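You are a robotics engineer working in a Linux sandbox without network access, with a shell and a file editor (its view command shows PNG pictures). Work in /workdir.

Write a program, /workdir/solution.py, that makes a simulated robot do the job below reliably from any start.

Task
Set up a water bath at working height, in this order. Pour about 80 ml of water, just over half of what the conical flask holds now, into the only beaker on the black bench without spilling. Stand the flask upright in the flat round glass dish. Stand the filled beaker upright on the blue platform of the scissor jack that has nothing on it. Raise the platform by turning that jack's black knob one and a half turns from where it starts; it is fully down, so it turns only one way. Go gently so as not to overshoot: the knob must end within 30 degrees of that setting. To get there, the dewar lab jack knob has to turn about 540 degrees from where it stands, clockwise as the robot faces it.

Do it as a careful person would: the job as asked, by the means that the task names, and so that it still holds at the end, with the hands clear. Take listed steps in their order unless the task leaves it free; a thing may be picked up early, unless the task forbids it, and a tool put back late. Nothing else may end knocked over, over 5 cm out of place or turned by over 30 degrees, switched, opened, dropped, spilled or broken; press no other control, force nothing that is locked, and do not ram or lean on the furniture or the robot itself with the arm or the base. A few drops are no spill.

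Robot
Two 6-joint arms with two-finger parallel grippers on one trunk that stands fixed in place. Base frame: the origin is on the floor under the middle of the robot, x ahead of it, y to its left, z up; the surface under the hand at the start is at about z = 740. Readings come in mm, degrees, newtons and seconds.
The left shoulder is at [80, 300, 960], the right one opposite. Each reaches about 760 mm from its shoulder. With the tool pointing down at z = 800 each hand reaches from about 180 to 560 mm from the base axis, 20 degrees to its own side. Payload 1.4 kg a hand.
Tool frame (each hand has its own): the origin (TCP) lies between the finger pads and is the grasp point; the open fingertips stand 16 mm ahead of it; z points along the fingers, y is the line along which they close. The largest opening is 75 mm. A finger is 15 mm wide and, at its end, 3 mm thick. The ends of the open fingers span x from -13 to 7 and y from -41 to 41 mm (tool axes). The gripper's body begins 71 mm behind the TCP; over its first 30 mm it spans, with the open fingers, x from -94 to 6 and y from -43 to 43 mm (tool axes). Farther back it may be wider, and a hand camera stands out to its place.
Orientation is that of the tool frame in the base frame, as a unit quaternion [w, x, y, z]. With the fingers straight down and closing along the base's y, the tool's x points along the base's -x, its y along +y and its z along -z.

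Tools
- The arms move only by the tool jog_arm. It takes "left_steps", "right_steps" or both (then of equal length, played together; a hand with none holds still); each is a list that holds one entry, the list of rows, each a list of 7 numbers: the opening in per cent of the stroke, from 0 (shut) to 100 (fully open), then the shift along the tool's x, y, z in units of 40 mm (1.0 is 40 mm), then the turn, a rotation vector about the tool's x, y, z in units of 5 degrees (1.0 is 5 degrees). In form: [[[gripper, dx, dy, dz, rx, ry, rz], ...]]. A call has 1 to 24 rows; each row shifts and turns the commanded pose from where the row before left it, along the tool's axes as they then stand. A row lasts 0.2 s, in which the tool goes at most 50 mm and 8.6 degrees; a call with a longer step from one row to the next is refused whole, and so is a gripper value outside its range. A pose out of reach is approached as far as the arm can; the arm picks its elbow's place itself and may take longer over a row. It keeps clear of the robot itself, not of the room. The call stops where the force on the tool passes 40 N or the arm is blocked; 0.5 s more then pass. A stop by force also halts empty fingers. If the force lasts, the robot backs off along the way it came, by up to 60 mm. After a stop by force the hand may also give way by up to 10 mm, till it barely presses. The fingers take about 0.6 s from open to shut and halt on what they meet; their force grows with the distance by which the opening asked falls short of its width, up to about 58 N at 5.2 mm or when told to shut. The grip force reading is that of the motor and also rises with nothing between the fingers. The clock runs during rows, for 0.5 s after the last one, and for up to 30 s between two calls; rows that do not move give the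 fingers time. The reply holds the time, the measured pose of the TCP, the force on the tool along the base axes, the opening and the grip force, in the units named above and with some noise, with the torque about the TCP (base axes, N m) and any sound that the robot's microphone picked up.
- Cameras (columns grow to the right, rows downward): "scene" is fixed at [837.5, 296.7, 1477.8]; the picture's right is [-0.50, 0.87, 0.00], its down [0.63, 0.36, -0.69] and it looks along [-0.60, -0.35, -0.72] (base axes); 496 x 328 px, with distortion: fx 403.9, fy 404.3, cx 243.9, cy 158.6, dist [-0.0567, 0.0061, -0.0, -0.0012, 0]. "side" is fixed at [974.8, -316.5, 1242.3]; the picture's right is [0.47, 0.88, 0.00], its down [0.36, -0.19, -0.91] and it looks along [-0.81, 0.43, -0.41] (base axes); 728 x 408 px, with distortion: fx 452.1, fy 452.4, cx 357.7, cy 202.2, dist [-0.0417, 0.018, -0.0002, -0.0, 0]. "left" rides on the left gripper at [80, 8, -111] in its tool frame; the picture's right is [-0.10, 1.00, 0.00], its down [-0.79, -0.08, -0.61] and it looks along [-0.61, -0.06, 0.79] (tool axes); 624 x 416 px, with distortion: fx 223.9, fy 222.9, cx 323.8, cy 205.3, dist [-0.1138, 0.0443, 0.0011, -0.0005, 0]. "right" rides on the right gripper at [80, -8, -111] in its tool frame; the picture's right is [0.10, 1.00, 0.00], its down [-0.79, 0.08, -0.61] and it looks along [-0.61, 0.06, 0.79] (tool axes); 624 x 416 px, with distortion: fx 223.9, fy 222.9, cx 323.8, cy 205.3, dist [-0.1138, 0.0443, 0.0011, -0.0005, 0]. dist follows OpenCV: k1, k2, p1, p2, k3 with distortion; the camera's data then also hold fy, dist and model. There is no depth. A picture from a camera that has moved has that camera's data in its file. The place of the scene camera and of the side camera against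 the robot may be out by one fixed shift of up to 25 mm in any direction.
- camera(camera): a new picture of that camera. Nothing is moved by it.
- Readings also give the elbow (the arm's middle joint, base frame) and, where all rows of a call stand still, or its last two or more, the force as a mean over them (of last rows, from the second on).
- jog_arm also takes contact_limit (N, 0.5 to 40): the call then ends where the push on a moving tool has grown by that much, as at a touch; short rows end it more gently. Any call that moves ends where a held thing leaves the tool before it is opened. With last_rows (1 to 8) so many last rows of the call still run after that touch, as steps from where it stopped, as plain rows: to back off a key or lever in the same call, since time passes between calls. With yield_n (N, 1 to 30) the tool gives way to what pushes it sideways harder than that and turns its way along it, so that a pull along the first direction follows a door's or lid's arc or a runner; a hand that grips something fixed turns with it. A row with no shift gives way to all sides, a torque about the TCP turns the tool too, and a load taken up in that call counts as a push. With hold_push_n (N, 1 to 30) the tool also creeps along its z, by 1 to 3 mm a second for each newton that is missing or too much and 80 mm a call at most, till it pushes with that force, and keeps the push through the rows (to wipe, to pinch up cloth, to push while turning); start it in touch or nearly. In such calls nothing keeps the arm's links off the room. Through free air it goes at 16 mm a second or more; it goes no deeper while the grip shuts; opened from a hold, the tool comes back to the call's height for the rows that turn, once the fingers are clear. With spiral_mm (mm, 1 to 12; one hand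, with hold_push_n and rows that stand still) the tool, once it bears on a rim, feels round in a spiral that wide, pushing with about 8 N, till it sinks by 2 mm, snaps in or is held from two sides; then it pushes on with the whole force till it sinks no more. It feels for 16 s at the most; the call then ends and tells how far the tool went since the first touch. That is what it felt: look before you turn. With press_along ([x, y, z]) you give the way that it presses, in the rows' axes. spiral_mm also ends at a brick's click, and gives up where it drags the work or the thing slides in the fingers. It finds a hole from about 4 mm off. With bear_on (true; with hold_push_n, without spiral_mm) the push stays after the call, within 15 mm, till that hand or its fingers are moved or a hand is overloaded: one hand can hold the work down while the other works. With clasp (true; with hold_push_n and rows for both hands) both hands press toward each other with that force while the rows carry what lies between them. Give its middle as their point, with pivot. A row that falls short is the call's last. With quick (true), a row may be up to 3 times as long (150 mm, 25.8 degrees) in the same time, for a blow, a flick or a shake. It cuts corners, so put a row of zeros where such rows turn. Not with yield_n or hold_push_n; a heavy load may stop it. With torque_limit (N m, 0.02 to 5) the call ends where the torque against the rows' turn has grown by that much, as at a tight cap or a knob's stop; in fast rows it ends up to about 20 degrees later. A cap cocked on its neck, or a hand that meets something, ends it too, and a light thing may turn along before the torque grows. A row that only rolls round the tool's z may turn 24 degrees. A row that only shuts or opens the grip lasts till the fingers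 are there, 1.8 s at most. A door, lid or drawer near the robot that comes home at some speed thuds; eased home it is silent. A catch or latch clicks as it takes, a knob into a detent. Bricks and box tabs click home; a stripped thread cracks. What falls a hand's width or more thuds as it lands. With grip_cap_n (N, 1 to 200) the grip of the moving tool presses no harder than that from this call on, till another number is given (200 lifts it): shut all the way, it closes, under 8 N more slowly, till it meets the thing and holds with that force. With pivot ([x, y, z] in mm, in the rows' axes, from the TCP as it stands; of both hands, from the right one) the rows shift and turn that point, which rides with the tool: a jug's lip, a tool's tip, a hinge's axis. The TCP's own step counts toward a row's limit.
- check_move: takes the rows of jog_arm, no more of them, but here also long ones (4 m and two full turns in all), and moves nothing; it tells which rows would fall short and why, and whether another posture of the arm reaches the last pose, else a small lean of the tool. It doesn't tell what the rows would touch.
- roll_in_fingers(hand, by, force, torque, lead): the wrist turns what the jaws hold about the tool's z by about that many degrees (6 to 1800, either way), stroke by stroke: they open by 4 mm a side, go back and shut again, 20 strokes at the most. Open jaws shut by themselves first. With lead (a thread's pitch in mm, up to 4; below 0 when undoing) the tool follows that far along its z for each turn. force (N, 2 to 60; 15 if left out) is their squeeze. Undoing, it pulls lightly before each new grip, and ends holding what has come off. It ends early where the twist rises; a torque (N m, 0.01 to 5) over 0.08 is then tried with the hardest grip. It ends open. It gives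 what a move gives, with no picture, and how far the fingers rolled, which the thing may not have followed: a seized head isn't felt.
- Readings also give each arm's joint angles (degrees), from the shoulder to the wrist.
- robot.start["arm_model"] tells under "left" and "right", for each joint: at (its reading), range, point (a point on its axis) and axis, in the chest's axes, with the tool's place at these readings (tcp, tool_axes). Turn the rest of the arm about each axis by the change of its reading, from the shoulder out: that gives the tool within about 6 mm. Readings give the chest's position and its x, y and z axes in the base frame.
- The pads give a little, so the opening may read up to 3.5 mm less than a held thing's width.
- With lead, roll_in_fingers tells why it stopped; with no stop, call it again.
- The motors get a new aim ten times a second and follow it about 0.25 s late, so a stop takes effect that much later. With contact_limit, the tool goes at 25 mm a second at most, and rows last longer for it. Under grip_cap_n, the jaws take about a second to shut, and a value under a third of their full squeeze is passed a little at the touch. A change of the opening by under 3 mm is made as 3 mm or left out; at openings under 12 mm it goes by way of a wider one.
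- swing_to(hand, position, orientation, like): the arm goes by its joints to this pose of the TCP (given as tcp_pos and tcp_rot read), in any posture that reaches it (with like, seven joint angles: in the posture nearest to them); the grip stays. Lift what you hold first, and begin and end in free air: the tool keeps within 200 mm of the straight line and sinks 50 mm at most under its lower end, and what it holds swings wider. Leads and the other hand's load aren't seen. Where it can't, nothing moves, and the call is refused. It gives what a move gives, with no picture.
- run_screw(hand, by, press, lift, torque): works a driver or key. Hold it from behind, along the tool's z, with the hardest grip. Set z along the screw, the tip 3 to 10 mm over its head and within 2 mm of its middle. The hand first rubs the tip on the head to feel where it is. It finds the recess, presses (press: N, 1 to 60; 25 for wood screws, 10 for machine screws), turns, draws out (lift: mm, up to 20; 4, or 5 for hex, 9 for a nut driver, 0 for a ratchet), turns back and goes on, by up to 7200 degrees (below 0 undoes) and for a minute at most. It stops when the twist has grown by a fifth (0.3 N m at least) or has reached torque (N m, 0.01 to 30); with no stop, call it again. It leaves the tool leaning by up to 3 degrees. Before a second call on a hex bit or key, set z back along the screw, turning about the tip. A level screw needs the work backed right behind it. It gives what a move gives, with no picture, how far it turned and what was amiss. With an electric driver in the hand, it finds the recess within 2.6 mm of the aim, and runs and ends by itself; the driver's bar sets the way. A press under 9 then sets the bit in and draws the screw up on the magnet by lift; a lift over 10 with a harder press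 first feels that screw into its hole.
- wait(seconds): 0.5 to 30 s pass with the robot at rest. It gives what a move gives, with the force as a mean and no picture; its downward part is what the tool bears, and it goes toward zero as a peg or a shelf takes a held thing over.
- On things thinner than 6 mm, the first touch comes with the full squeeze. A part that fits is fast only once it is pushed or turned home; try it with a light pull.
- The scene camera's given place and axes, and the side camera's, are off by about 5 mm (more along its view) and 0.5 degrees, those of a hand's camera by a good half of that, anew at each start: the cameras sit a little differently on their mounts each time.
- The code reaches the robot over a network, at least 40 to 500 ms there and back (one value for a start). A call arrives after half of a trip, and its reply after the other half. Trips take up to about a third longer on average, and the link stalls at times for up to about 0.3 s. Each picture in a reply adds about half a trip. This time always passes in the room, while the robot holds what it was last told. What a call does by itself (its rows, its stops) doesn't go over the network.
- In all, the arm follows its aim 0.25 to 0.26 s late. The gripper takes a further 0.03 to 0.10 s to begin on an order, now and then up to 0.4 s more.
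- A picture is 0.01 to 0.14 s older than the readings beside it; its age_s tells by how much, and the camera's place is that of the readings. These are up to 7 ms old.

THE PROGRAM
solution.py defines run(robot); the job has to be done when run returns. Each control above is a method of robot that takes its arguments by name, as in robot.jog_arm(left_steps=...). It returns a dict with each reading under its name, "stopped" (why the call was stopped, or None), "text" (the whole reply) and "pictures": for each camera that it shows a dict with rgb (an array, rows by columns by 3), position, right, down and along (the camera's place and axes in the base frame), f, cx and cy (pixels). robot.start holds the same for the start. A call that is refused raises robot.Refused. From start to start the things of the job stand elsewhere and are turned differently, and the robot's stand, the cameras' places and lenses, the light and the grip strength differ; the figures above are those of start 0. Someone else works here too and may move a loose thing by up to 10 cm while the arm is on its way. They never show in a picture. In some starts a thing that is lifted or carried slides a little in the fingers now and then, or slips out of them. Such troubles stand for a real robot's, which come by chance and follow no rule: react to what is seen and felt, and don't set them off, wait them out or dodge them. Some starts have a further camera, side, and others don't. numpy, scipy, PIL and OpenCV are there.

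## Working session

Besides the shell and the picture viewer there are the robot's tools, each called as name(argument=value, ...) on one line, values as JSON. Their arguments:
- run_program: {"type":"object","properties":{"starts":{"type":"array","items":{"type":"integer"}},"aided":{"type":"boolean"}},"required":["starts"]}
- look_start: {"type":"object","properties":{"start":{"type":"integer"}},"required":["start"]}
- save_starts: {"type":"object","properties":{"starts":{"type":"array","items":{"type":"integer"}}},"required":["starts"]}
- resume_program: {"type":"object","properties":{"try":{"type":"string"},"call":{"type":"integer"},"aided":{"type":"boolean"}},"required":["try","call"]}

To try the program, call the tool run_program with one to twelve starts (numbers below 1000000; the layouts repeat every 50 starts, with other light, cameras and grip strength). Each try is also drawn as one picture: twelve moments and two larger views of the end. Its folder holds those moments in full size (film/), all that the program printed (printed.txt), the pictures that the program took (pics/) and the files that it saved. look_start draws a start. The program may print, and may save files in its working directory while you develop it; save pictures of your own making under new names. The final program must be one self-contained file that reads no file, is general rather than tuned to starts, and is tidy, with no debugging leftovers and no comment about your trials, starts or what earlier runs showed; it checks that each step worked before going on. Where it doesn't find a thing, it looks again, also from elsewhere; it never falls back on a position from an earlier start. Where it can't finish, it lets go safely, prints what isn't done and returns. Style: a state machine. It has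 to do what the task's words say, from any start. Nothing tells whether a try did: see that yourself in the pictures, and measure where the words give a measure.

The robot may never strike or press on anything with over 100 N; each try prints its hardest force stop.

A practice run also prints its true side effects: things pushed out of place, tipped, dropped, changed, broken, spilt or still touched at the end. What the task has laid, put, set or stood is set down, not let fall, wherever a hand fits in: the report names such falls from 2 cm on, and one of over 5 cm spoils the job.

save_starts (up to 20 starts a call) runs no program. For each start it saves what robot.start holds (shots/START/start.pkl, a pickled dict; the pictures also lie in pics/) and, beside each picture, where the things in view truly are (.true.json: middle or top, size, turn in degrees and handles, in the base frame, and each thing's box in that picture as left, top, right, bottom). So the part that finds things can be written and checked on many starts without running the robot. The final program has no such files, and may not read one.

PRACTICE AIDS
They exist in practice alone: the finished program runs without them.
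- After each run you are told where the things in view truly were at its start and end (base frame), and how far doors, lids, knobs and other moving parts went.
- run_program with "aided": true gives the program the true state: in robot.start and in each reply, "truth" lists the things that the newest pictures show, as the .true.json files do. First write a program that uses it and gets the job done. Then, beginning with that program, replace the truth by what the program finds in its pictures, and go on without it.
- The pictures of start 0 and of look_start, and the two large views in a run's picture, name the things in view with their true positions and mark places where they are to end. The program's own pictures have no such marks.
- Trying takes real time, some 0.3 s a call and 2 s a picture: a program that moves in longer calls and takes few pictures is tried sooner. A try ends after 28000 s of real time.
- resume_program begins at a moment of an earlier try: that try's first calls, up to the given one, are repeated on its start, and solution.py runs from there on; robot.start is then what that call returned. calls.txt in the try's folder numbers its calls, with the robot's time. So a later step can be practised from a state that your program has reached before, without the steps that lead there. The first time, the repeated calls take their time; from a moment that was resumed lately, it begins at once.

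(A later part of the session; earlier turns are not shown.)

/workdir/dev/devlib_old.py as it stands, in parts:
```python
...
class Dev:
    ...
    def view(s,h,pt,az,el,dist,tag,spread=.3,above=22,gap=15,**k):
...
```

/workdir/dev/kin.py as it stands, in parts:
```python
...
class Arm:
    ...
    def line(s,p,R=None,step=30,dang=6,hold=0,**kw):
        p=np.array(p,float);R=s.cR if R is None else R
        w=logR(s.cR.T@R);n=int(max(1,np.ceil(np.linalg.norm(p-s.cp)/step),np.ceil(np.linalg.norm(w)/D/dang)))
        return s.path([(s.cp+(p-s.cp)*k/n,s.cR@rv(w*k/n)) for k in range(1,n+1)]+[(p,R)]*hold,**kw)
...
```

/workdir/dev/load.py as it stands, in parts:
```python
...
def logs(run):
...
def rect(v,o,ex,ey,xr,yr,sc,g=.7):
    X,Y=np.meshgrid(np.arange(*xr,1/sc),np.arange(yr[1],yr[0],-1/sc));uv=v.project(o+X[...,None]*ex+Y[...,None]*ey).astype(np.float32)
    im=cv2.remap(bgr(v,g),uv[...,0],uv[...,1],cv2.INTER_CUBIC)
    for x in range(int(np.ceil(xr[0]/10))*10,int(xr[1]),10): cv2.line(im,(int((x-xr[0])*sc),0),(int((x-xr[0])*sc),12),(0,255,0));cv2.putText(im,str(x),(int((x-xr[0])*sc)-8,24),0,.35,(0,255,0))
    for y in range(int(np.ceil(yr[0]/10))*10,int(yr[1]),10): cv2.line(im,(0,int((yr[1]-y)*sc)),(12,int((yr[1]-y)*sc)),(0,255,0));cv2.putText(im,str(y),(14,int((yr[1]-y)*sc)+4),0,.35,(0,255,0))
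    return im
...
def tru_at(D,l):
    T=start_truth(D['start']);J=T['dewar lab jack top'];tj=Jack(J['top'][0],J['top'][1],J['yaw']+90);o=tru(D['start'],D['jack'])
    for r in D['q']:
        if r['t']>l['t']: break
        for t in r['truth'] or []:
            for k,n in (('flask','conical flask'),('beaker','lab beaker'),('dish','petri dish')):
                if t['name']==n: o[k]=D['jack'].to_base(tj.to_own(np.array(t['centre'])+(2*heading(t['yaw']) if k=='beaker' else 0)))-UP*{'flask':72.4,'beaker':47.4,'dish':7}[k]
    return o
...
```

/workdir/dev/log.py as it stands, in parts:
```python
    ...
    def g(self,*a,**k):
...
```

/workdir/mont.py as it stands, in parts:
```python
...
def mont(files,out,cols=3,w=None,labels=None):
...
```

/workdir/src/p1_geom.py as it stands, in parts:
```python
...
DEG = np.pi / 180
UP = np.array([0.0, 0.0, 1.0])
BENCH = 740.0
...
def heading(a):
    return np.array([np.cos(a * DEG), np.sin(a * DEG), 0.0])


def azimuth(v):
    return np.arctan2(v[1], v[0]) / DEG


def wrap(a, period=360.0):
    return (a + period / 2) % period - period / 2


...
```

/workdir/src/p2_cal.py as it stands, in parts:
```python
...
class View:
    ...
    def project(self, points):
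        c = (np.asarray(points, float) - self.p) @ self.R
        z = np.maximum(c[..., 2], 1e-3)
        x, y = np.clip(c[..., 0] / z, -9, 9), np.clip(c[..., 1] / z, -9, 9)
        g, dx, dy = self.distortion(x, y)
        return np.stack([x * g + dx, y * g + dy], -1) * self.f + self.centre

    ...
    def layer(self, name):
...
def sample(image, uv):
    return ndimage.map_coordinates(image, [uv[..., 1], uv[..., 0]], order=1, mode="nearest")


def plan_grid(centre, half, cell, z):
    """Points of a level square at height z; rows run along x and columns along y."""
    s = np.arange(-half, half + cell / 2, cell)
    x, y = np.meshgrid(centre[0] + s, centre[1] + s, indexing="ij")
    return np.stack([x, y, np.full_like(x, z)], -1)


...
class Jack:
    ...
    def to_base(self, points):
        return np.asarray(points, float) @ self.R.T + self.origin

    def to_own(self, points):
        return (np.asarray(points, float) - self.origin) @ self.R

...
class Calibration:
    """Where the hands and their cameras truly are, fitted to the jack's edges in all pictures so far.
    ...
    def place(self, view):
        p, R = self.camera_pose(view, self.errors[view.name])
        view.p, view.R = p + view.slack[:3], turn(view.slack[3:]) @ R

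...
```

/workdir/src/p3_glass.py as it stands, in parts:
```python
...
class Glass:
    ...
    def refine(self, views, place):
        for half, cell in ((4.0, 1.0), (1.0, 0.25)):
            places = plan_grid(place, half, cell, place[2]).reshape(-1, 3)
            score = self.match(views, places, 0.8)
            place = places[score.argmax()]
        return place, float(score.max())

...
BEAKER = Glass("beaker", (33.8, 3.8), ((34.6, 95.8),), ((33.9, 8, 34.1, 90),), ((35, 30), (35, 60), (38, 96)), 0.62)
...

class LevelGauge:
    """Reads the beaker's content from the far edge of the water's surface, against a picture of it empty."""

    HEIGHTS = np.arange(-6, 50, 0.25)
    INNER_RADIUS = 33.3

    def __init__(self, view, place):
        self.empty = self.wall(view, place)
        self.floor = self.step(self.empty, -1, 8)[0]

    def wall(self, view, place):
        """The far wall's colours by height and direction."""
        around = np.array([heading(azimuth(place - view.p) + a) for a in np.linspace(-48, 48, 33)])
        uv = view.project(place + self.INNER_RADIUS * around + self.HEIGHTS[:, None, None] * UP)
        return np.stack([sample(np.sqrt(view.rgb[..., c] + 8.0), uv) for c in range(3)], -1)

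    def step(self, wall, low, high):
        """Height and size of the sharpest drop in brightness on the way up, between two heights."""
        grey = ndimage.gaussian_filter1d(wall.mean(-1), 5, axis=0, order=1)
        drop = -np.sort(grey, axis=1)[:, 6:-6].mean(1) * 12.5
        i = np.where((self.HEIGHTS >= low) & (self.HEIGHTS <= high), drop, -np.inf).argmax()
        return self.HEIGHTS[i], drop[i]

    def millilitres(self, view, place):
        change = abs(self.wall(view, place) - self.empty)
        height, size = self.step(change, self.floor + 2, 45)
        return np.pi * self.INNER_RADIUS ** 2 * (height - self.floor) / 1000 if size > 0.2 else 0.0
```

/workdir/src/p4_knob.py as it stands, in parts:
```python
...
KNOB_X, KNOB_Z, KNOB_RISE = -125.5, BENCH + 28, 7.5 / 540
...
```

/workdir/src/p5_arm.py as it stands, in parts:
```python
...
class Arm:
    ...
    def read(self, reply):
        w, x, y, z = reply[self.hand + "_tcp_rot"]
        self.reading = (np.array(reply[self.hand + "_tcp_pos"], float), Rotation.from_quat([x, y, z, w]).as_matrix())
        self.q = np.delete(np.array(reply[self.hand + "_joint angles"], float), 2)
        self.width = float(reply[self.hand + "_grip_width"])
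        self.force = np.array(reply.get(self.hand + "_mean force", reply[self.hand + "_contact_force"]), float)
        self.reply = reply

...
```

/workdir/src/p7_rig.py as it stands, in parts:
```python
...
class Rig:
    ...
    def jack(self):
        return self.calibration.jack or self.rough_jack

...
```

```bash
cd /workdir; cat dev/load.py dev/dry.py dev/dry_extra.py dev/t26.py dev/z.py dev/s.py dev/q.py dev/slip.py; ls runs
```

```text
import sys,pickle,json,glob,os,time
sys.path.insert(0,'/workdir')
from mont import mont
for f in sorted(glob.glob('/workdir/src/p*.py')): exec(compile(open(f).read(),f,'exec'))
np.set_printoptions(precision=2,suppress=True,linewidth=170)
def start_truth(s):
    T={}
    for f in glob.glob(f'/workdir/shots/{s%50}/pics/*.true.json'):
        for t in json.load(open(f))['things']: T.setdefault(t['name'],t)
    return T
def bgr(v,g=.7): return (255*(v.rgb[:,:,::-1]/255.)**g).astype(np.uint8)
def logs(run):
    if isinstance(run,int): run=os.path.basename(glob.glob(f'/workdir/runs/{run:03d}_*')[0])
    D=pickle.load(open(f'/workdir/runs/{run}/log.pkl','rb'))
    L=D if isinstance(D,list) else D['views']
    for l in L:
        v=View.__new__(View);v.__dict__.update(l['v']);l['v']=v
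        if v.rgb.ndim<3: v.rgb=cv2.imdecode(v.rgb,1);v.free=np.unpackbits(v.free).reshape(v.rgb.shape[:2])>0
    if isinstance(D,list): return L
    D['jack']=Jack(*D['jack']);D['start']=int(run.split('start')[1]);return D
def tru(s,jack):
    T=start_truth(s);J=T['dewar lab jack top'];tj=Jack(J['top'][0],J['top'][1],J['yaw']+90)
    return {k:at_height(jack.to_base(tj.to_own(np.array(T[n]['centre'])+(2*heading(T[n]['yaw']) if k=='beaker' else 0))),BENCH) for k,n in (('flask','conical flask'),('beaker','lab beaker'),('dish','petri dish'))}
def rect(v,o,ex,ey,xr,yr,sc,g=.7):
    X,Y=np.meshgrid(np.arange(*xr,1/sc),np.arange(yr[1],yr[0],-1/sc));uv=v.project(o+X[...,None]*ex+Y[...,None]*ey).astype(np.float32)
    im=cv2.remap(bgr(v,g),uv[...,0],uv[...,1],cv2.INTER_CUBIC)
    for x in range(int(np.ceil(xr[0]/10))*10,int(xr[1]),10): cv2.line(im,(int((x-xr[0])*sc),0),(int((x-xr[0])*sc),12),(0,255,0));cv2.putText(im,str(x),(int((x-xr[0])*sc)-8,24),0,.35,(0,255,0))
    for y in range(int(np.ceil(yr[0]/10))*10,int(yr[1]),10): cv2.line(im,(0,int((yr[1]-y)*sc)),(12,int((yr[1]-y)*sc)),(0,255,0));cv2.putText(im,str(y),(14,int((yr[1]-y)*sc)+4),0,.35,(0,255,0))
    return im
GL={'flask':FLASK,'beaker':BEAKER,'dish':DISH}
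def tru_at(D,l):
    T=start_truth(D['start']);J=T['dewar lab jack top'];tj=Jack(J['top'][0],J['top'][1],J['yaw']+90);o=tru(D['start'],D['jack'])
    for r in D['q']:
        if r['t']>l['t']: break
        for t in r['truth'] or []:
            for k,n in (('flask','conical flask'),('beaker','lab beaker'),('dish','petri dish')):
                if t['name']==n: o[k]=D['jack'].to_base(tj.to_own(np.array(t['centre'])+(2*heading(t['yaw']) if k=='beaker' else 0)))-UP*{'flask':72.4,'beaker':47.4,'dish':7}[k]
    return o
def draw(v,g,p,axes=np.eye(3),im=None,col=(0,255,0),sc=1):
    im=cv2.resize(bgr(v),None,fx=sc,fy=sc,interpolation=cv2.INTER_CUBIC) if im is None else im
    P,_=g.outline(((v.p-p)@axes)[None])
    for u in v.project(P[0]@axes.T+p): cv2.circle(im,tuple(((u+.5)*sc).astype(int).tolist()),1 if sc>1 else 0,col,-1)
    return im
"""Offline dry run of the state machine: ideal arms, ideal perception."""
exec(open('/workdir/dev/load.py').read())
import traceback
class FakeRobot:
    class Refused(Exception): pass
    def __init__(s):
        s.start={}
        for h in SIDE:
            s.start.update({h+'_tcp_rot':[0,0,1,0],h+'_tcp_pos':[395,300*SIDE[h],886],h+'_joint angles':[0,26.7,0,93,60.3,90,0],h+'_grip_width':75,h+'_contact_force':[0,0,0]})
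    def wait(s,seconds): W['t']+=seconds
W={}
class FakeView:
    def __init__(s,arm):
        p,R=arm.pose;s.name=arm.hand;s.p=p+R@CAMERA_PLACE[arm.hand];s.R=R@CAMERA_AXES[arm.hand]
def audit(arm,q):
    job=W['job'];posts=[(p,r-(3 if t is BEAKER else 0),p[2]+top) for t,p in W['at'].items() if t is not arm.thing and t not in W['skip'] for r,top in t.posts]
    o=job.arms[OTHER[arm.hand]]
    b=arm_balls(arm.hand,q,arm.width)
    room=Room(job.jack,posts);g=room.gaps(b[10:]).min();ga=Room(job.jack,other_arm=arm_balls(o.hand,o.q,o.width)).arm_gaps(b).min()+15
    for k,v in(('body',g),('arms',ga),('joint',joint_margin(q))):
        if v<W['min'].get(k,(99,))[0]: W['min'][k]=(round(v),sys._getframe(3).f_code.co_name+'<'+W['state'])
def follow(s,path,**o):
    for q in path:
        if len(path)>1: audit(s,q)
        s.target=q
    s.q=s.target;s.reading=s.command=forward(s.hand,s.q);W['t']+=.2*len(path)+.9
    if s.thing is FLASK:
        t=np.arccos(min(1,s.load_pose[1][2,2]))/DEG;W['ml']=max(W['ml'],W['fill']-np.interp(t,(76,79,82,85,88,91,97),(197,166,134,103,74,47,10)))
Arm.follow_joints=follow
def send(s,c,**o):
    W['t']+=.2*len(c)+.9;s.q=s.target;s.reading=forward(s.hand,s.q);s.width=s.opening*.75
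    if s.opening==0:
        near=[t for t,p in W['at'].items() if np.linalg.norm((p-s.pose[0])[:2])<10 and t in GRIPS]
        s.width=GRIPS[s.thing or near[0]][2] if s.thing or near else 15
Arm._send=send
def look(s,spread=0): W['t']+=1.9;W['looks']+=1;return FakeView(s)
Arm.look=look
def find_jack(s): s.calibration.jack=W['jack']
Rig.find_jack=find_jack
def search(s,views,places):
    p=W['at'][s];ok=len(places) and np.linalg.norm(places-p,axis=1).min()<6
    return (p.copy(),1.0) if ok else (p,0.)
Glass.search=search
Glass.refine=lambda s,v,p:(W['at'][s].copy(),1.)
_let=Job.let_go
def let_go(s,hand,*a):
    t=s.arms[hand].thing;W['at'][t]=s.arms[hand].load_pose[0]*[1,1,0]+UP*(PLATE_TOP if s.arms[hand].load_pose[0][2]>780 else BENCH);W['n_'+t.name]=W.get('n_'+t.name,0)+1;return _let(s,hand,*a)
Job.let_go=let_go
exec(open('/workdir/dev/dry_extra.py').read())
def layout(s):
    T=start_truth(s);J=T['dewar lab jack top'];j=Jack(J['top'][0],J['top'][1],J['yaw']+90);return j,tru(s,j)
def dry(s,jitter=0,seed=0):
    j,P=layout(s);rng=np.random.default_rng(seed*100+s)
    W.clear();W.update(jack=j,at={GL[k]:p for k,p in P.items()},t=0,looks=0,ml=0,fill=145,min={},skip=(),state='',note=[])
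    job=W['job']=Job(FakeRobot())
    if jitter:
        job.calibration.jack=j;job.places=dict(W['at']);t=list(GL.values())[rng.integers(3)]
        c=job.free_places(t,W['at'][t],100,5);d=np.linalg.norm(c-W['at'][t],axis=1)
        room=Room(j,[(p,o.radius,800) for o,p in W['at'].items() if o is not t]);g=room.gaps(np.c_[c+6*UP,0*d],False)
        c=c[(d>50)&(d<100)&(g>t.radius+jitter)&(j.to_own(c)[:,0]>BENCH_EDGE+t.radius-20)]
        if len(c): W['at'][t]=c[rng.integers(len(c))];W['note'].append((t.name,j.to_own(W['at'][t])[:2].round().tolist()))
        job.places={}
    for h in SIDE: job.calibration.errors[h][:6]=rng.normal(0,1,6)*Calibration.SPREAD[:6]*(seed>0)
    state=job.prepare;t0=time.time();seq=[]
    try:
        while state and len(seq)<25: W['state']=state.__name__;seq.append(W['state']);state=state()
        r='ok' if state is None else 'LOOP'
    except Trouble as e: r='FAIL %s: %s @%s'%(W['state'],e,'/'.join(f.name for f in traceback.extract_tb(e.__traceback__)[2:]))
    return '%d %s t=%.0f cpu=%.0f looks=%d ml=%.0f moves=%s %s %s'%(s,r,W['t'],time.time()-t0,W['looks'],W['ml'],W.get('n_beaker',0),W['min'],W['note'])
if __name__=='__main__':
    from multiprocessing import Pool
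    S=eval(sys.argv[1]);jit=int(sys.argv[2]) if len(sys.argv)>2 else 0;seed=int(sys.argv[3]) if len(sys.argv)>3 else 0
    with Pool(2) as p:
        R=p.starmap(dry,[(s,jit,seed) for s in S],1)
    import re
    for r in R:
        if len(S)<6 or ' ok ' not in r or min(map(int,re.findall(r"\((-?\d+), '",r)))<3: print(r)
    print('ok',sum(' ok ' in r for r in R),'of',len(R),'moved',[r.split()[0] for r in R if 'moves=1' not in r],'cpu max',max(int(re.search('cpu=(\\d+)',r)[1]) for r in R),'t max',max(int(re.search(' t=(\\d+)',r)[1]) for r in R))
LevelGauge.__init__=lambda s,v,p:None
LevelGauge.millilitres=lambda s,v,p:W['ml']
exec(open('/workdir/dev/load.py').read())
ims=[];lab=[];n=int(sys.argv[1])
for run in sys.argv[2:]:
    D=logs(run);I=[i for i,l in enumerate(D['views']) if 'read_level' in l['tag']];ref=D['views'][I[0]-1]
    b=BEAKER.refine([ref['v']],tru_at(D,ref)['beaker'])[0];v0=ref['v']
    f=unit(at_height(b-v0.p,0));ex=np.cross(f,UP);nn=unit(b+20*UP-v0.p);ey=np.cross(ex,nn)
    P=lambda v:rect(v,b,ex,ey,(-45,45),(-30,65),2.4,.5).astype(float)
    A=P(v0);g=LevelGauge(v0,b);print(run,'floor',g.floor,'elev',np.arcsin(-nn[2])/DEG,'dist',np.linalg.norm(b-v0.p))
    for i in I[-n:]:
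        l=D['views'][i];v=copy.copy(l['v']);v.p,v.R=v0.p,v0.R
        ims.append(np.clip(128+5*(P(v)-A),0,255).astype(np.uint8));lab.append('%.0f %.0fml'%(l['t'],g.millilitres(v,b)))
mont(ims,'/workdir/v/z.png',n,labels=lab)
exec(open('/workdir/dev/load.py').read())
def beaker_pic(D,l,sc=2.0,g=.7):
    v=l['v'];b=tru_at(D,l)['beaker']
    f=unit(at_height(b-v.p,0));ex=np.cross(f,UP);n=unit(b+60*UP-v.p);ey=np.cross(ex,n)
    return rect(v,b,ex,ey,(-55,55),(-35,150),sc,g)
if __name__=='__main__':
    ims=[];lab=[]
    for run in sys.argv[2:]:
        D=logs(run);L=[l for l in D['views'] if 'read_level' in l['tag']];n=int(sys.argv[1])
        L=L[3:];L=[L[int(i)] for i in np.linspace(0,len(L)-1,n)]
        for l in L:
            t=[t['tilt'] for t in l['truth'] if t['name']=='conical flask'];ims.append(beaker_pic(D,l));lab.append('%.0f %s'%(l['t'],t))
    mont(ims,'/workdir/v/z.png',n,labels=lab)
exec(open('/workdir/dev/load.py').read())
D=logs(sys.argv[1] if '_' in sys.argv[1] else int(sys.argv[1]))
if len(sys.argv)==2:
    for i,l in enumerate(D['views']): print(i,l['t'],l['v'].name,l['tag'],l['width'])
else:
    idx=[int(a) for a in sys.argv[2].split(',')]
    mont([bgr(D['views'][i]['v'])[::-1,::-1].copy() for i in idx],'/workdir/v/s.png',int(sys.argv[3]) if len(sys.argv)>3 else 2,labels=['%d %.0f'%(i,D['views'][i]['t']) for i in idx])
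exec(open('/workdir/dev/load.py').read())
def show(D,t0=0,t1=1e9,hand=None,names=('conical flask','lab beaker','petri dish')):
    for r in D['q']:
        if t0<=r['t']<=t1 and (hand is None or r['hand']==hand):
            o=[(t['name'][:3],t['centre'],t['tilt']) for t in r['truth'] or [] if t['name'] in names]
            print('%.1f'%r['t'],r['hand'][0],'/'.join(r['tag'].split('/')[-2:]),'n',r['n'],'p',r['pose'][0].round(1),'w',r['width'],'F',r['force'],r['stopped'] or '',*o)
if __name__=='__main__':
    D=logs(sys.argv[1] if '_' in sys.argv[1] else int(sys.argv[1]));show(D,float(sys.argv[2]),float(sys.argv[3]),sys.argv[4] if len(sys.argv)>4 else None)
exec(open('/workdir/dev/load.py').read())
def conv(D):
    T=start_truth(D['start']);J=T['dewar lab jack top'];tj=Jack(J['top'][0],J['top'][1],J['yaw']+90)
    return lambda c:D['jack'].to_base(tj.to_own(np.array(c,float)))
if __name__=='__main__':
  for run in sys.argv[1:]:
    D=logs(run);cv=conv(D);print(run);last=None
    for r in D['q']:
        if r['grasp'] is None: last=None;continue
        fl=r['width']<50;t=[t for t in r['truth'] if t['name']==('conical flask' if fl else 'lab beaker')]
        if not t: continue
        t=t[0];p,R=compose(r['pose'],r['grasp']);c=p+R[:,2]*(72.5 if fl else 47.5);tilt=np.arccos(min(1,R[2,2]))/DEG
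        e=(cv(t['centre'])-(0 if fl else -2*heading(t['yaw']))-c)@R;x=np.r_[e,t['tilt']-tilt,r['width']]
        if last is None or abs(x-last).max()>1.6:
            print('  %.0f'%r['t'],r['hand'][0],r['tag'][-24:],'tilt %.0f'%tilt,'err(own axes)',e.round(1),'dtilt %.1f'%x[3],'w',r['width'],'gf',r['gf']);last=x
004_start0
005_start0
005_start6
006_start2
007_start2
008_start0
008_start15
008_start20
008_start27
008_start4
008_start9
009_start9
010_start0
010_start15
010_start20
010_start27
010_start33
010_start4
010_start47
010_start9
011_start2
012_start2
013_start0
013_start1
013_start2
```

```bash
cd /workdir; cat mont.py; cat > dev/t27.py <<'E'
exec(open('/workdir/dev/load.py').read())
ims=[];lab=[];n=int(sys.argv[1])
H=np.arange(-6,70,.25)
def wall(v,b):
    around=np.array([heading(azimuth(b-v.p)+a) for a in np.linspace(-75,75,76)])
    uv=v.project(b+33.3*around+H[:,None,None]*UP)
    return np.stack([sample(v.rgb[...,c].astype(np.float32),uv) for c in range(3)],-1)
for run in sys.argv[2:]:
    D=logs(run);I=[i for i,l in enumerate(D['views']) if 'read_level' in l['tag']];ref=D['views'][I[0]-1]
    b=BEAKER.refine([ref['v']],tru_at(D,ref)['beaker'])[0];v0=ref['v'];A=wall(v0,b)
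    for i in [I[int(k)] for k in np.linspace(3,len(I)-1,n)]:
        l=D['views'][i];v=copy.copy(l['v']);v.p,v.R=v0.p,v0.R
        B=wall(v,b);gain=np.median((B[H>45]+2)/(A[H>45]+2),axis=(0,1));d=(B/gain-A)
        im=np.clip(128+4*d,0,255).astype(np.uint8)[::-1,:,::-1];im=cv2.resize(im,(110,len(H)))
        pl=np.full((len(H),70,3),255,np.uint8);pr=np.median(d.mean(-1)[:,12:-12],axis=1)[::-1]
        cv2.line(pl,(15,0),(15,999),(200,200,200))
        cv2.polylines(pl,[np.c_[15+pr*1.5,np.arange(len(H))].astype(np.int32)],False,(0,0,255))
        for h in range(0,70,10): y=int((69.75-h)*4);cv2.line(pl,(0,y),(8,y),(0,0,0))
        ims.append(np.hstack([im,pl]));lab.append('%.0f g%.2f'%(l['t'],gain[1]))
    print(run,A[H>20].mean(axis=(0,1)))
mont(ims,'/workdir/v/z.png',n,labels=lab)
E
python3 dev/t27.py 8 012_start2 013_start0 013_start1 013_start2; python3 -c "
import json;d=json.load(open('/workdir/shots/0/pics/000_scene.true.json'));print(d.keys())
for t in d['things']:
  if any(k in t['name'] for k in ('flask','dish','beaker','knob','jack')): print(t)"
```

```text
import sys,cv2,numpy as np
def mont(files,out,cols=3,w=None,labels=None):
    ims=[cv2.imread(f) if isinstance(f,str) else f for f in files]
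    if w: ims=[cv2.resize(i,(w,int(i.shape[0]*w/i.shape[1])),interpolation=cv2.INTER_AREA if w<i.shape[1] else cv2.INTER_CUBIC) for i in ims]
    H=max(i.shape[0] for i in ims);W=max(i.shape[1] for i in ims)
    rows=(len(ims)+cols-1)//cols
    M=np.zeros((rows*H,cols*W,3),np.uint8)
    for k,i in enumerate(ims):
        r,c=divmod(k,cols); M[r*H:r*H+i.shape[0],c*W:c*W+i.shape[1]]=i
        if labels: cv2.putText(M,str(labels[k]),(c*W+4,r*H+16),0,0.55,(0,255,255),2)
    cv2.imwrite(out,M)
012_start2 [90.22 88.64 84.48]
013_start0 [85.82 85.35 82.18]
013_start1 [87.81 89.98 83.88]
013_start2 [103.02 100.49  94.11]
dict_keys(['time_s', 'things'])
{'name': 'conical flask', 'centre': [536.0, -155.0, 812.0], 'size': [84.0, 84.0, 145.0], 'yaw': -92.0, 'tilt': 0, 'foot_top_z': [740.0, 885.0], 'box': [108, 189, 152, 256]}
{'name': 'lab beaker', 'centre': [490.0, 248.0, 787.0], 'size': [75.0, 71.0, 95.0], 'yaw': -87.0, 'tilt': 0, 'foot_top_z': [740.0, 835.0], 'box': [297, 271, 346, 331]}
{'name': 'petri dish', 'centre': [384.0, -174.0, 747.0], 'size': [88.0, 88.0, 14.0], 'yaw': -127.0, 'tilt': 0, 'foot_top_z': [740.0, 754.0], 'box': [149, 171, 188, 203]}
{'name': 'dewar lab jack top', 'top': [480.0, 0.0, 796.0], 'size': [188.0, 175.0], 'yaw': -90.0}
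{'name': 'dewar lab jack knob', 'centre': [383.0, 0.0, 768.0], 'handles': [[354.0, 0.0, 768.0]], 'moves': 'turns', 'axis': [1.0, 0.0, 0.0], 'pivot': [362.0, 0.0, 768.0], 'now': -0.0, 'shut_open': [0.0, 5040.0], 'box': [180, 191, 250, 280]}
{'name': 'dewar lab jack thrust collar', 'centre': [390.0, 0.0, 768.0], 'moves': 'slides', 'axis': [0.12, 0.0, 0.99], 'now': -0.0, 'shut_open': [-2.0, 70.0]}
```

View /workdir/v/z.png

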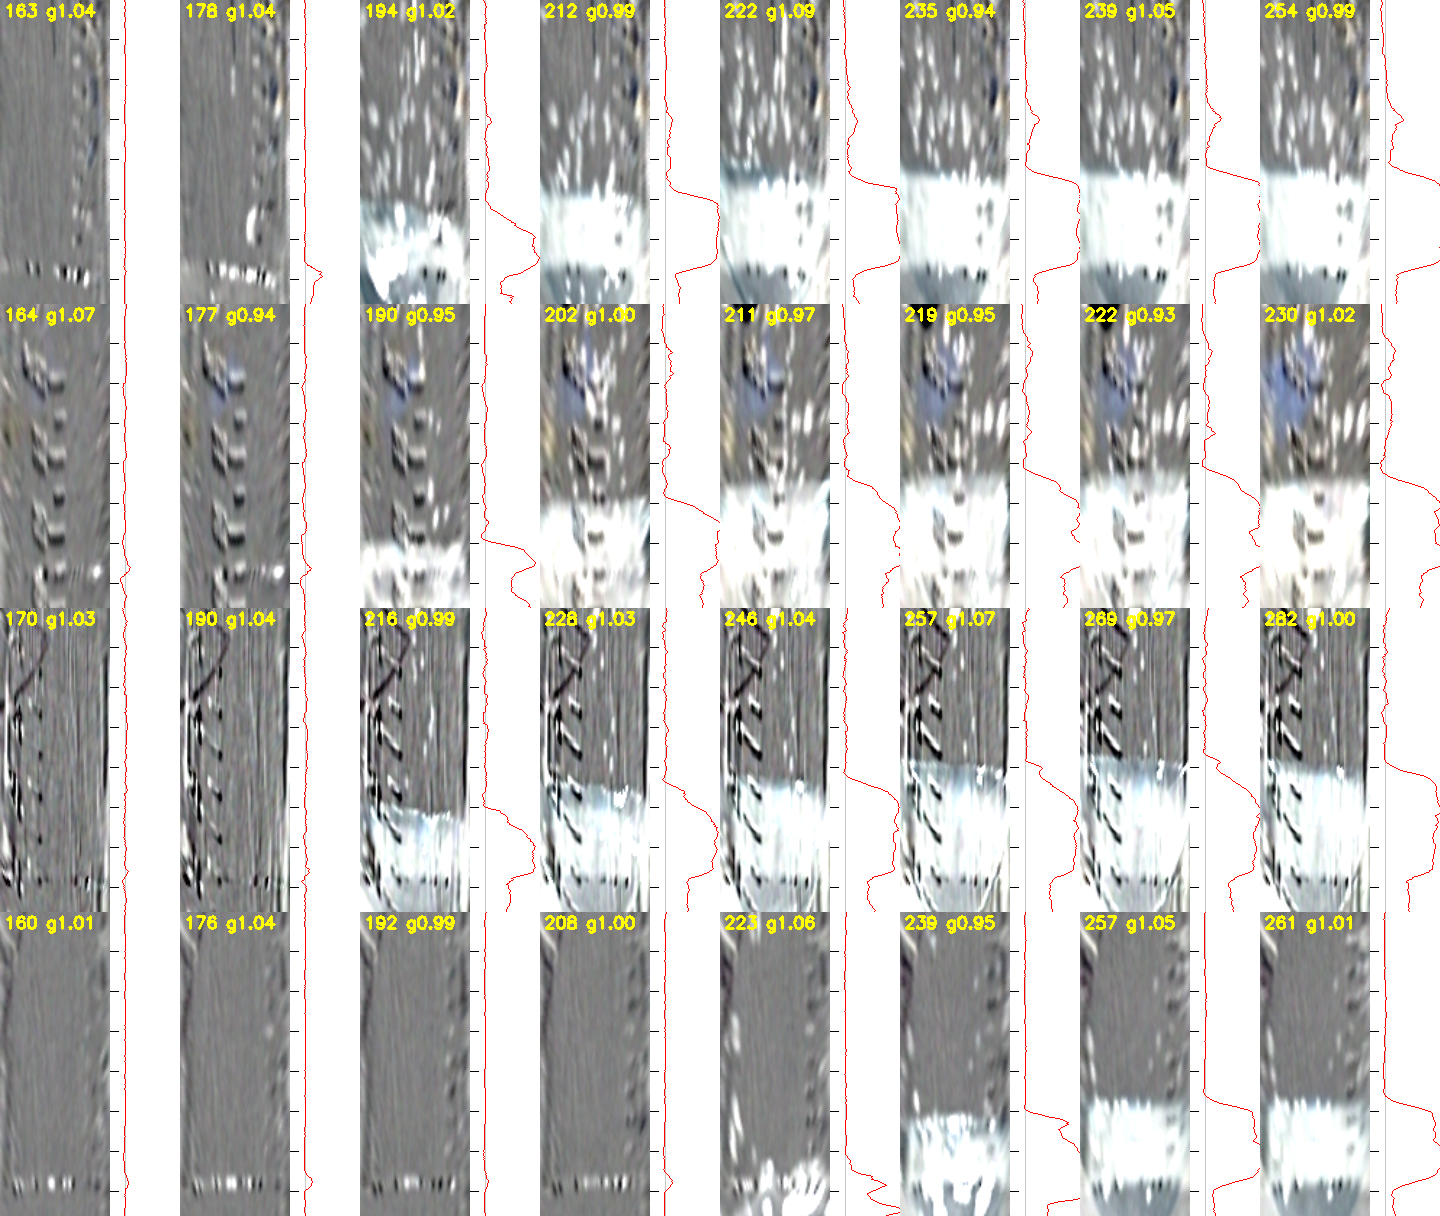

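```bash
cd /workdir; cat > dev/k1.py <<'E'
exec(open('/workdir/dev/load.py').read())
def knob_truth(D,l):
    o=0
    for r in D['q']:
        if r['t']>l['t']: break
        for t in r['truth'] or []:
            if t['name']=='dewar lab jack knob': o=t['now']
    return o
if __name__=='__main__':
  ims=[];lab=[];n=int(sys.argv[1])
  for run in sys.argv[2:]:
    D=logs(run);L=[l for l in D['views'] if l['tag']=='turn_knob'];j=D['jack']
    print(run,len(L),j.to_own(L[0]['v'].p))
    for l in [L[int(k)] for k in np.linspace(0,len(L)-1,n)]:
        a=knob_truth(D,l);c=j.to_base([-133,0,KNOB_Z+KNOB_RISE*a])
        ims.append(rect(l['v'],c,-j.R[:,1],UP,(-45,45),(-45,45),3,.5));lab.append('%.0f'%a)
  mont(ims,'/workdir/v/z.png',n,labels=lab)
E
python3 dev/k1.py 5 012_start2 013_start0 013_start1 013_start2; cat runs/013_start1/trace.txt | tail -42 | cut -c1-150
```

```text
   169.9 read_level [] -> None ml 0.0 tilt 77.2
   176.7 read_level [] -> None ml 0.0 tilt 79.1
   183.2 read_level [] -> None ml 0.0 tilt 81.1
   189.8 read_level [] -> None ml 0.0 tilt 83.0
   196.4 read_level [] -> None ml 0.0 tilt 84.7
   203.0 read_level [] -> None ml 19.2 tilt 87.3
   209.6 read_level [] -> None ml 37.4 tilt 88.7
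   216.3 read_level [] -> None ml 54.9 tilt 90.7
   227.6 read_level [] -> None ml 74.0 tilt 92.3
   238.3 read_level [] -> None ml 65.3 tilt 92.7
   249.2 read_level [] -> None ml 73.2 tilt 93.8
   259.9 read_level [] -> None ml 75.8 tilt 94.2
   270.7 read_level [] -> None ml 79.3 tilt 94.4
   282.0 read_level [] -> None ml 84.5 tilt 55.1
 282.0 pour [] -> next_step 
   296.7 carry ['right'] -> None 
   297.8 check_grip ['right'] -> view 
   297.8 spot ['dish', 'right'] -> [ 378.56 -277.76  740.  ] 
   302.0 carry ['right'] -> None 
   319.2 let_go ['right'] -> None 
 321.7 stand_flask [] -> next_step 
     325.9 spot ['beaker', 'left'] -> [383.53  41.71 740.  ] 
   325.9 locate ['beaker', 'left'] -> [383.53  41.71 740.  ] 
     330.9 spot ['beaker', 'left'] -> [382.53  43.46 740.  ] 
     350.3 check_grip ['left'] -> view 
   350.3 take ['left', 'beaker'] -> None 
     355.6 carry ['left'] -> None 
     356.6 check_grip ['left'] -> view 
     368.2 let_go ['left'] -> None 
   368.2 stand ['left'] -> None 
 368.2 stand_beaker [] -> next_step 
   372.3 plan_strokes [] -> ('right', -1, 15, -50) 
   390.6 stroke ['right', -1, np.float64(12.5), np.float64(-47.5)] -> 59.323480970044905 sum 0.0 truth [56.3]
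   405.2 stroke ['right', -1, np.float64(12.542282439372194), np.float64(-47.542282439372194)] -> 59.39790408748647 sum 59.3 truth [113.4]
   419.8 stroke ['right', -1, np.float64(12.591329638747759), np.float64(-47.59132963874776)] -> 59.09123148498955 sum 118.7 truth [169.6]
   435.6 stroke ['right', -1, np.float64(12.682281954789925), np.float64(-47.68228195478993)] -> 60.30904558221314 sum 177.8 truth [227.6]
   450.4 stroke ['right', -1, np.float64(12.687833787526596), np.float64(-47.6878337875266)] -> 59.741814695293726 sum 238.1 truth [284.6]
   465.0 stroke ['right', -1, np.float64(12.767065397496523), np.float64(-47.76706539749652)] -> 59.813489343501 sum 297.9 truth [341.4]
   479.7 stroke ['right', -1, np.float64(12.887172306078536), np.float64(-47.88717230607854)] -> 60.26174055964381 sum 357.7 truth [398.8]
   495.4 stroke ['right', -1, np.float64(13.015323319206857), np.float64(-48.01532331920686)] -> 60.23106843067725 sum 417.9 truth [456.0]
   510.1 stroke ['right', -1, np.float64(13.4151124230751), np.float64(-48.4151124230751)] -> 61.48964777080514 sum 478.2 truth [514.0]
 511.8 turn_knob [] -> next_step Traceback (most recent call last):
  File "/workdir/dev/k1.py", line 13, in <module>
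    print(run,len(L),j.to_own(L[0]['v'].p))
                              ~^^^
IndexError: list index out of range
```

View /workdir/v/z.png

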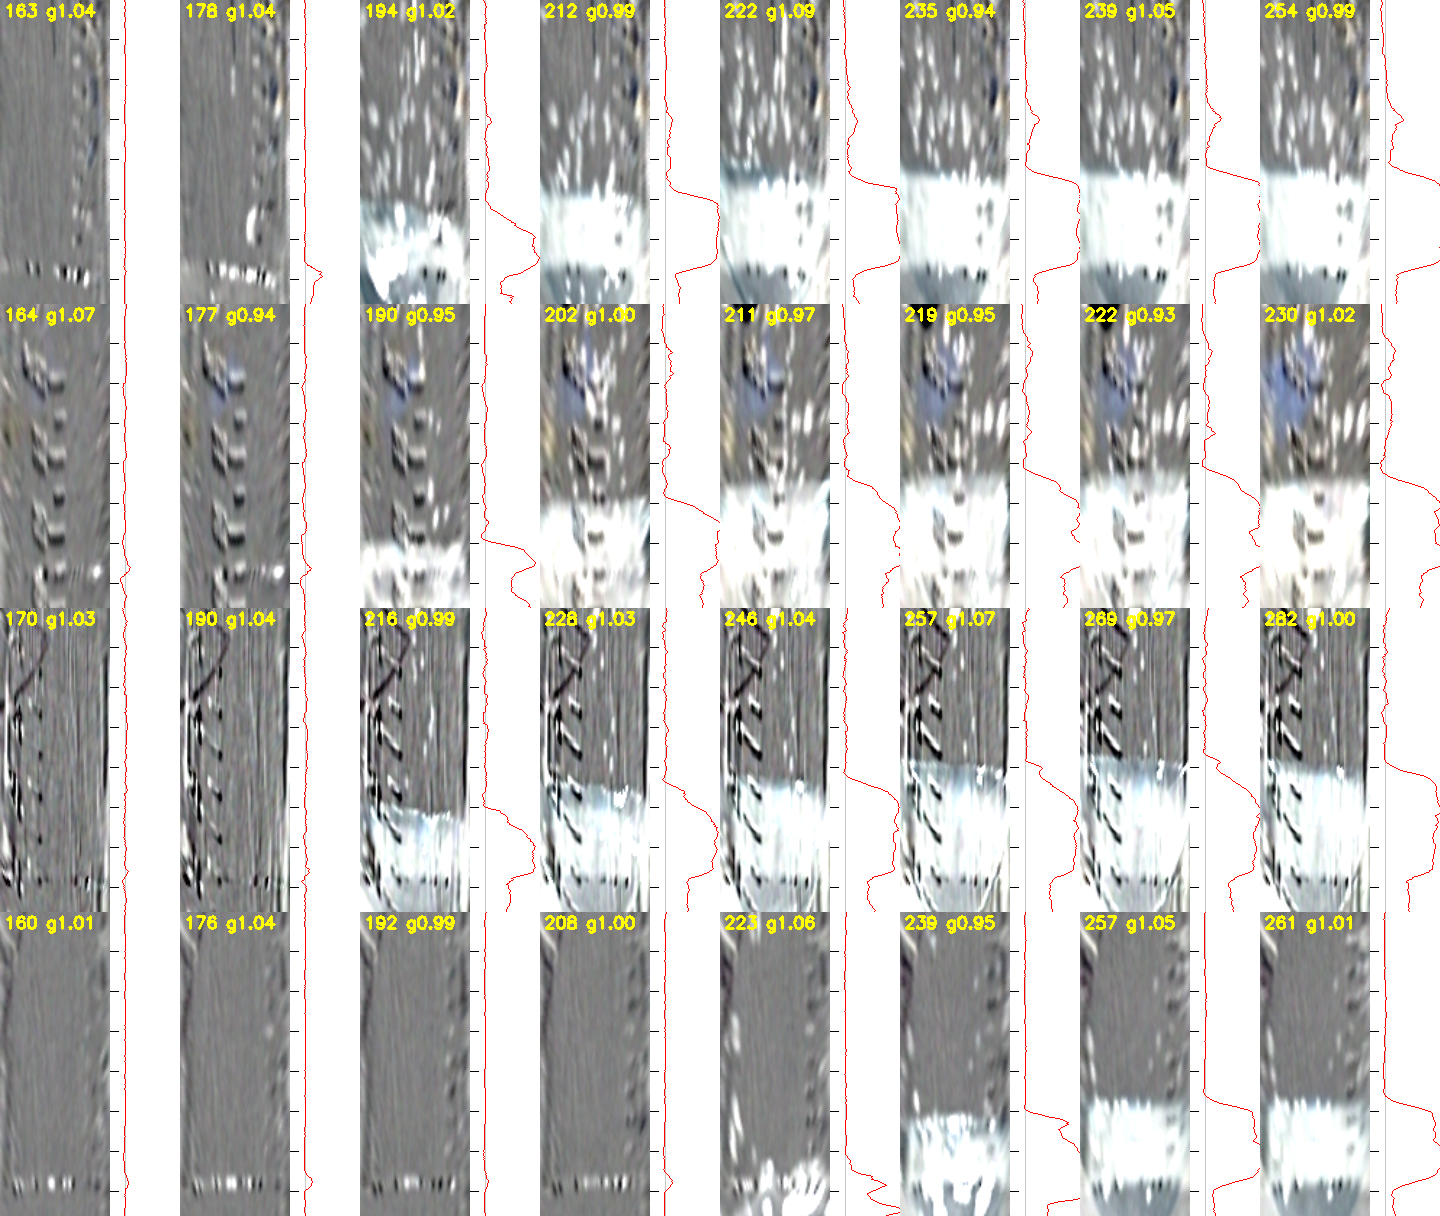

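```bash
cd /workdir; for r in 012_start2 013_start0 013_start1 013_start2; do echo $r; python3 dev/s.py $r | grep -c knob;  python3 dev/s.py $r | tail -3; done; sed -i "s/    print(run,len(L),j.to_own(L\[0\]\['v'\].p))/    if not L: continue\n    print(run,len(L),j.to_own(L[0]['v'].p))/" dev/k1.py; rm v/z.png; python3 dev/k1.py 5 012_start2 013_start0 013_start1 013_start2; ls v/z.png
```

```text
012_start2
0
43 344.8 left stand_beaker/take 69.5
44 350.9 left stand_beaker/take/check_grip 69.5
45 359.7 left stand_beaker/stand/check_grip 69.5
013_start0
10
57 433.9 right turn_knob 75.0
58 449.0 right turn_knob 75.0
59 464.0 right turn_knob 75.0
013_start1
0
59 345.4 left stand_beaker/take 67.3
60 350.3 left stand_beaker/take/check_grip 67.3
61 356.6 left stand_beaker/stand/check_grip 67.3
013_start2
13
54 553.7 left turn_knob 75.0
55 569.4 left turn_knob 75.0
56 585.1 left turn_knob 75.0
013_start0 10 [-360.03    0.15  908.4 ]
013_start2 13 [-338.51  153.9   845.34]
v/z.png
```

View /workdir/v/z.png

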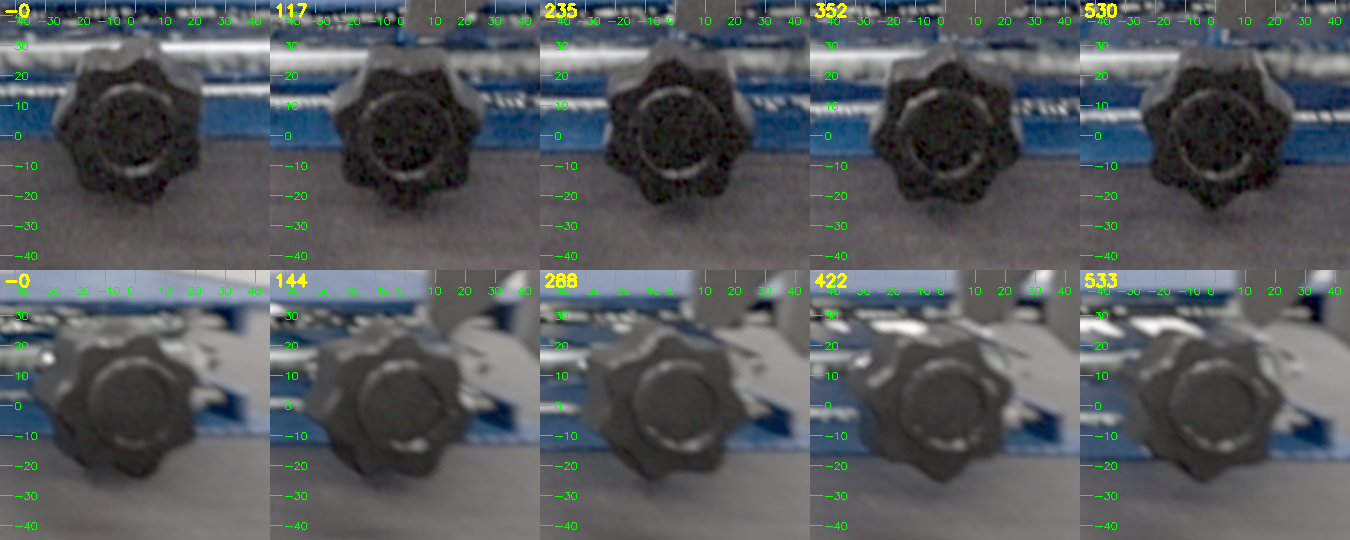

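```bash
cd /workdir; cat > src/p4_knob.py <<'E'


# ---------------------------------------------------------------- the knob

KNOB_X, KNOB_Z, KNOB_RISE = -125.5, BENCH + 28, 7.5 / 540
KNOB_FACE, LOBES = -133.0, 7


def lobe_phase(view, jack, height):
    """Fits the dark star of the knob's face: (a lobe's angle clockwise from straight up, match from 0 to 1)."""
    cell, half = 0.5, 36.0
    face = plan_grid((0, 0), half, cell, 0)
    right, up = face[..., 0], face[..., 1]
    grey = sample(view.layer("grey"), view.project(jack.to_base(np.stack([KNOB_FACE + 0 * up, -right, height + up], -1))))
    radius, angle = np.hypot(right, up), np.arctan2(right, up)
    dark = np.percentile(grey[radius < 20], 40)
    light = np.clip((grey - dark) / (0.15 * dark), 0, 1).astype(np.float32)
    inner, best = slice(12, -12), (0.0, -1.0)
    for phase in np.arange(0, 360 / LOBES, 1.0):
        beyond = (radius - 23.4 - 2.6 * np.cos(LOBES * (angle - phase * DEG)))[inner, inner]
        edge = (beyond * np.exp(-(beyond / 2.2) ** 2)).astype(np.float32)
        edge = np.maximum(edge, 0) / edge[edge > 0].sum() - np.minimum(edge, 0) / edge[edge < 0].sum()
        match = float(cv2.matchTemplate(light, edge, cv2.TM_CCORR).max())
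        if match > best[1]:
            best = (phase, match)
    return best
E
cat > dev/k2.py <<'E'
exec(open('/workdir/dev/k1.py').read().split("if __name__")[0])
for run in sys.argv[1:]:
    D=logs(run);L=[l for l in D['views'] if 'knob' in l['tag']];j=D['jack'];o=[]
    for l in L:
        a=knob_truth(D,l);t=time.time();p,m=lobe_phase(l['v'],j,KNOB_Z+KNOB_RISE*a);o.append('%.0f/%.2f'%((p-a)%(360/7),m))
    if L: print(run,j.to_own(L[0]['v'].p).round(),*o)
E
python3 dev/k2.py 013_start0 013_start2
python3 - <<'E'
import re
s=open('/workdir/src/p3_glass.py').read()
i=s.index('class LevelGauge')
s=s[:i]+'''class LevelGauge:
    """Reads the beaker's content from the far edge of the water's surface, against a picture of it empty.

    Below that edge the far wall looks lighter than it did; drops above it show only as thin streaks.
    """

    HEIGHTS = np.arange(-3, 62, 0.25)
    INNER_RADIUS = 33.3

    def __init__(self, views, place):
        self.place = place
        self.empty = np.mean([self.wall(view) for view in views], axis=0)
        fading = -np.median(ndimage.gaussian_filter1d(self.empty, 4, axis=0, order=1), axis=1)
        self.floor = self.HEIGHTS[np.where((self.HEIGHTS > 0) & (self.HEIGHTS < 8), fading, -np.inf).argmax()]

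    def wall(self, view):
        """The far wall's brightness by height and direction."""
        around = np.array([heading(azimuth(self.place - view.p) + a) for a in np.linspace(-55, 55, 45)])
        uv = view.project(self.place + self.INNER_RADIUS * around + self.HEIGHTS[:, None, None] * UP)
        return sample(view.rgb.astype(np.float32).mean(2) + 2, uv)

    def millilitres(self, view):
        wall = self.wall(view)
        exposure = np.percentile((wall / self.empty)[self.HEIGHTS > 42], 40)
        lighter = ndimage.gaussian_filter1d(np.percentile(wall / exposure - self.empty, 40, axis=1), 2)
        above = self.HEIGHTS > self.floor + 1.5
        plateau = lighter[above & (self.HEIGHTS < 42)].max()
        if plateau < 0.13 * np.median(self.empty):
            return 0.0
        wet = np.minimum(lighter / plateau, 0.8) - 0.4
        height = self.HEIGHTS[above][np.cumsum(wet[above]).argmax()]
        return np.pi * self.INNER_RADIUS ** 2 * (height - self.floor) / 1000
'''
open('/workdir/src/p3_glass.py','w').write(s)
E
cat > dev/g1.py <<'E'
exec(open('/workdir/dev/load.py').read())
for run in sys.argv[1:]:
    D=logs(run);I=[i for i,l in enumerate(D['views']) if 'read_level' in l['tag']];ref=D['views'][I[0]-1]
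    c=Calibration();c.errors=D['errors']
    for i in [I[0]-1]+I: D['views'][i]['v'].slack=np.zeros(6);c.place(D['views'][i]['v'])
    v0=ref['v'];b=BEAKER.refine([v0],tru_at(D,ref)['beaker'])[0];g=LevelGauge([v0],b)
    print(run,'floor',g.floor,*['%.0f:%.0f'%(D['views'][i]['t'],g.millilitres(D['views'][i]['v'])) for i in I])
E
python3 dev/g1.py 012_start2 013_start0 013_start1 013_start2
```

```text
013_start0 [-360.    0.  908.] 9/0.47 9/0.46 9/0.44 6/0.42 14/0.46 8/0.46 18/0.46 12/0.45 10/0.43 11/0.45
013_start2 [-339.  154.  845.] 7/0.39 50/0.41 4/0.42 3/0.42 5/0.43 6/0.39 8/0.45 11/0.41 11/0.42 11/0.44 10/0.40 13/0.43 8/0.43
012_start2 floor 2.75 139:0 147:0 155:0 163:0 170:0 178:0 186:30 194:44 201:72 210:64 212:64 214:64 222:74 224:76 226:76 235:80 237:81 239:81 250:82 252:82 254:82
013_start0 floor 3.75 146:0 152:0 158:0 164:0 171:0 177:0 183:0 190:18 196:30 202:53 210:68 211:70 212:71 219:77 220:78 222:78 228:73 229:73 230:73
013_start1 floor 2.5 150:0 157:0 163:0 170:0 177:0 183:0 190:0 196:0 203:24 210:40 216:53 224:68 226:73 228:66 235:71 237:71 238:71 246:78 248:78 249:79 257:83 258:84 260:84 268:87 269:86 271:87 279:91 280:91 282:91
013_start2 floor 2.25 137:0 145:0 153:0 160:0 168:0 176:0 184:0 192:0 200:0 208:0 215:0 223:0 231:17 239:52 247:58 257:64 259:64 261:64
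```

```bash
cd /workdir; cat > dev/k3.py <<'E'
exec(open('/workdir/dev/k1.py').read().split("if __name__")[0])
S=[]
for run in sys.argv[1:]:
    D=logs(run);L=[l for l in D['views'] if 'knob' in l['tag']];j=D['jack']
    face=plan_grid((0,0),36,.5,0);right,up=face[...,0],face[...,1]
    G=[]
    for l in L:
        a=knob_truth(D,l);v=l['v'];G.append((a,sample(v.layer('grey'),v.project(j.to_base(np.stack([KNOB_FACE+0*up,-right,KNOB_Z+KNOB_RISE*a+up],-1))))))
    S.append(G)
radius,angle=np.hypot(right,up),np.arctan2(right,up);inner=slice(12,-12)
def ph(grey,r0,amp,c,w):
    dark=np.percentile(grey[radius<20],40);light=np.clip((grey-dark)/(c*dark),0,1).astype(np.float32);best=(0,-1)
    for phase in np.arange(0,360/7,1.0):
        beyond=(radius-r0-amp*np.cos(7*(angle-phase*DEG)))[inner,inner]
        edge=(beyond*np.exp(-(beyond/w)**2)).astype(np.float32)
        edge=np.maximum(edge,0)/edge[edge>0].sum()-np.minimum(edge,0)/edge[edge<0].sum()
        m=float(cv2.matchTemplate(light,edge,cv2.TM_CCORR).max())
        if m>best[1]: best=(phase,m)
    return best
for r0,amp,c,w in [(23.4,2.6,.15,2.2),(22,2.6,.15,2.2),(22,2,.15,2.2),(21,2,.15,2.2),(22,2,.25,2.2),(22.7,2,.25,2.2),(22,2,.25,3),(22,2,.1,3)]:
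    o=[]
    for G in S:
        R=np.array([(wrap(p-a-9,360/7),m) for a,g in G for p,m in [ph(g,r0,amp,c,w)]]);o.append('%.1f sd %.1f m %.2f'%(R[:,0].mean(),R[:,0].std(),R[:,1].mean()))
    print(r0,amp,c,w,o)
ims=[]
for G in S:
    for a,g in G[:6]:
        dark=np.percentile(g[radius<20],40);ims.append(cv2.resize(cv2.cvtColor((255*np.clip((g-dark)/(.25*dark),0,1)).T[::-1].astype(np.uint8),8),None,fx=1.5,fy=1.5))
mont(ims,'/workdir/v/z.png',6)
E
OMP_NUM_THREADS=1 python3 dev/k3.py 013_start0 013_start2
```

```text
23.4 2.6 0.15 2.2 ['1.6 sd 3.2 m 0.45', '-1.8 sd 4.0 m 0.42']
22 2.6 0.15 2.2 ['3.4 sd 0.6 m 0.66', '0.1 sd 1.9 m 0.50']
22 2 0.15 2.2 ['3.4 sd 0.6 m 0.71', '-1.1 sd 3.4 m 0.52']
21 2 0.15 2.2 ['3.4 sd 0.8 m 0.67', '-0.1 sd 4.0 m 0.50']
22 2 0.25 2.2 ['3.4 sd 0.5 m 0.78', '1.4 sd 1.4 m 0.54']
22.7 2 0.25 2.2 ['3.3 sd 0.7 m 0.71', '0.4 sd 1.5 m 0.54']
22 2 0.25 3 ['3.4 sd 0.6 m 0.79', '1.5 sd 1.5 m 0.60']
22 2 0.1 3 ['3.3 sd 0.8 m 0.65', '-2.5 sd 3.7 m 0.54']
```

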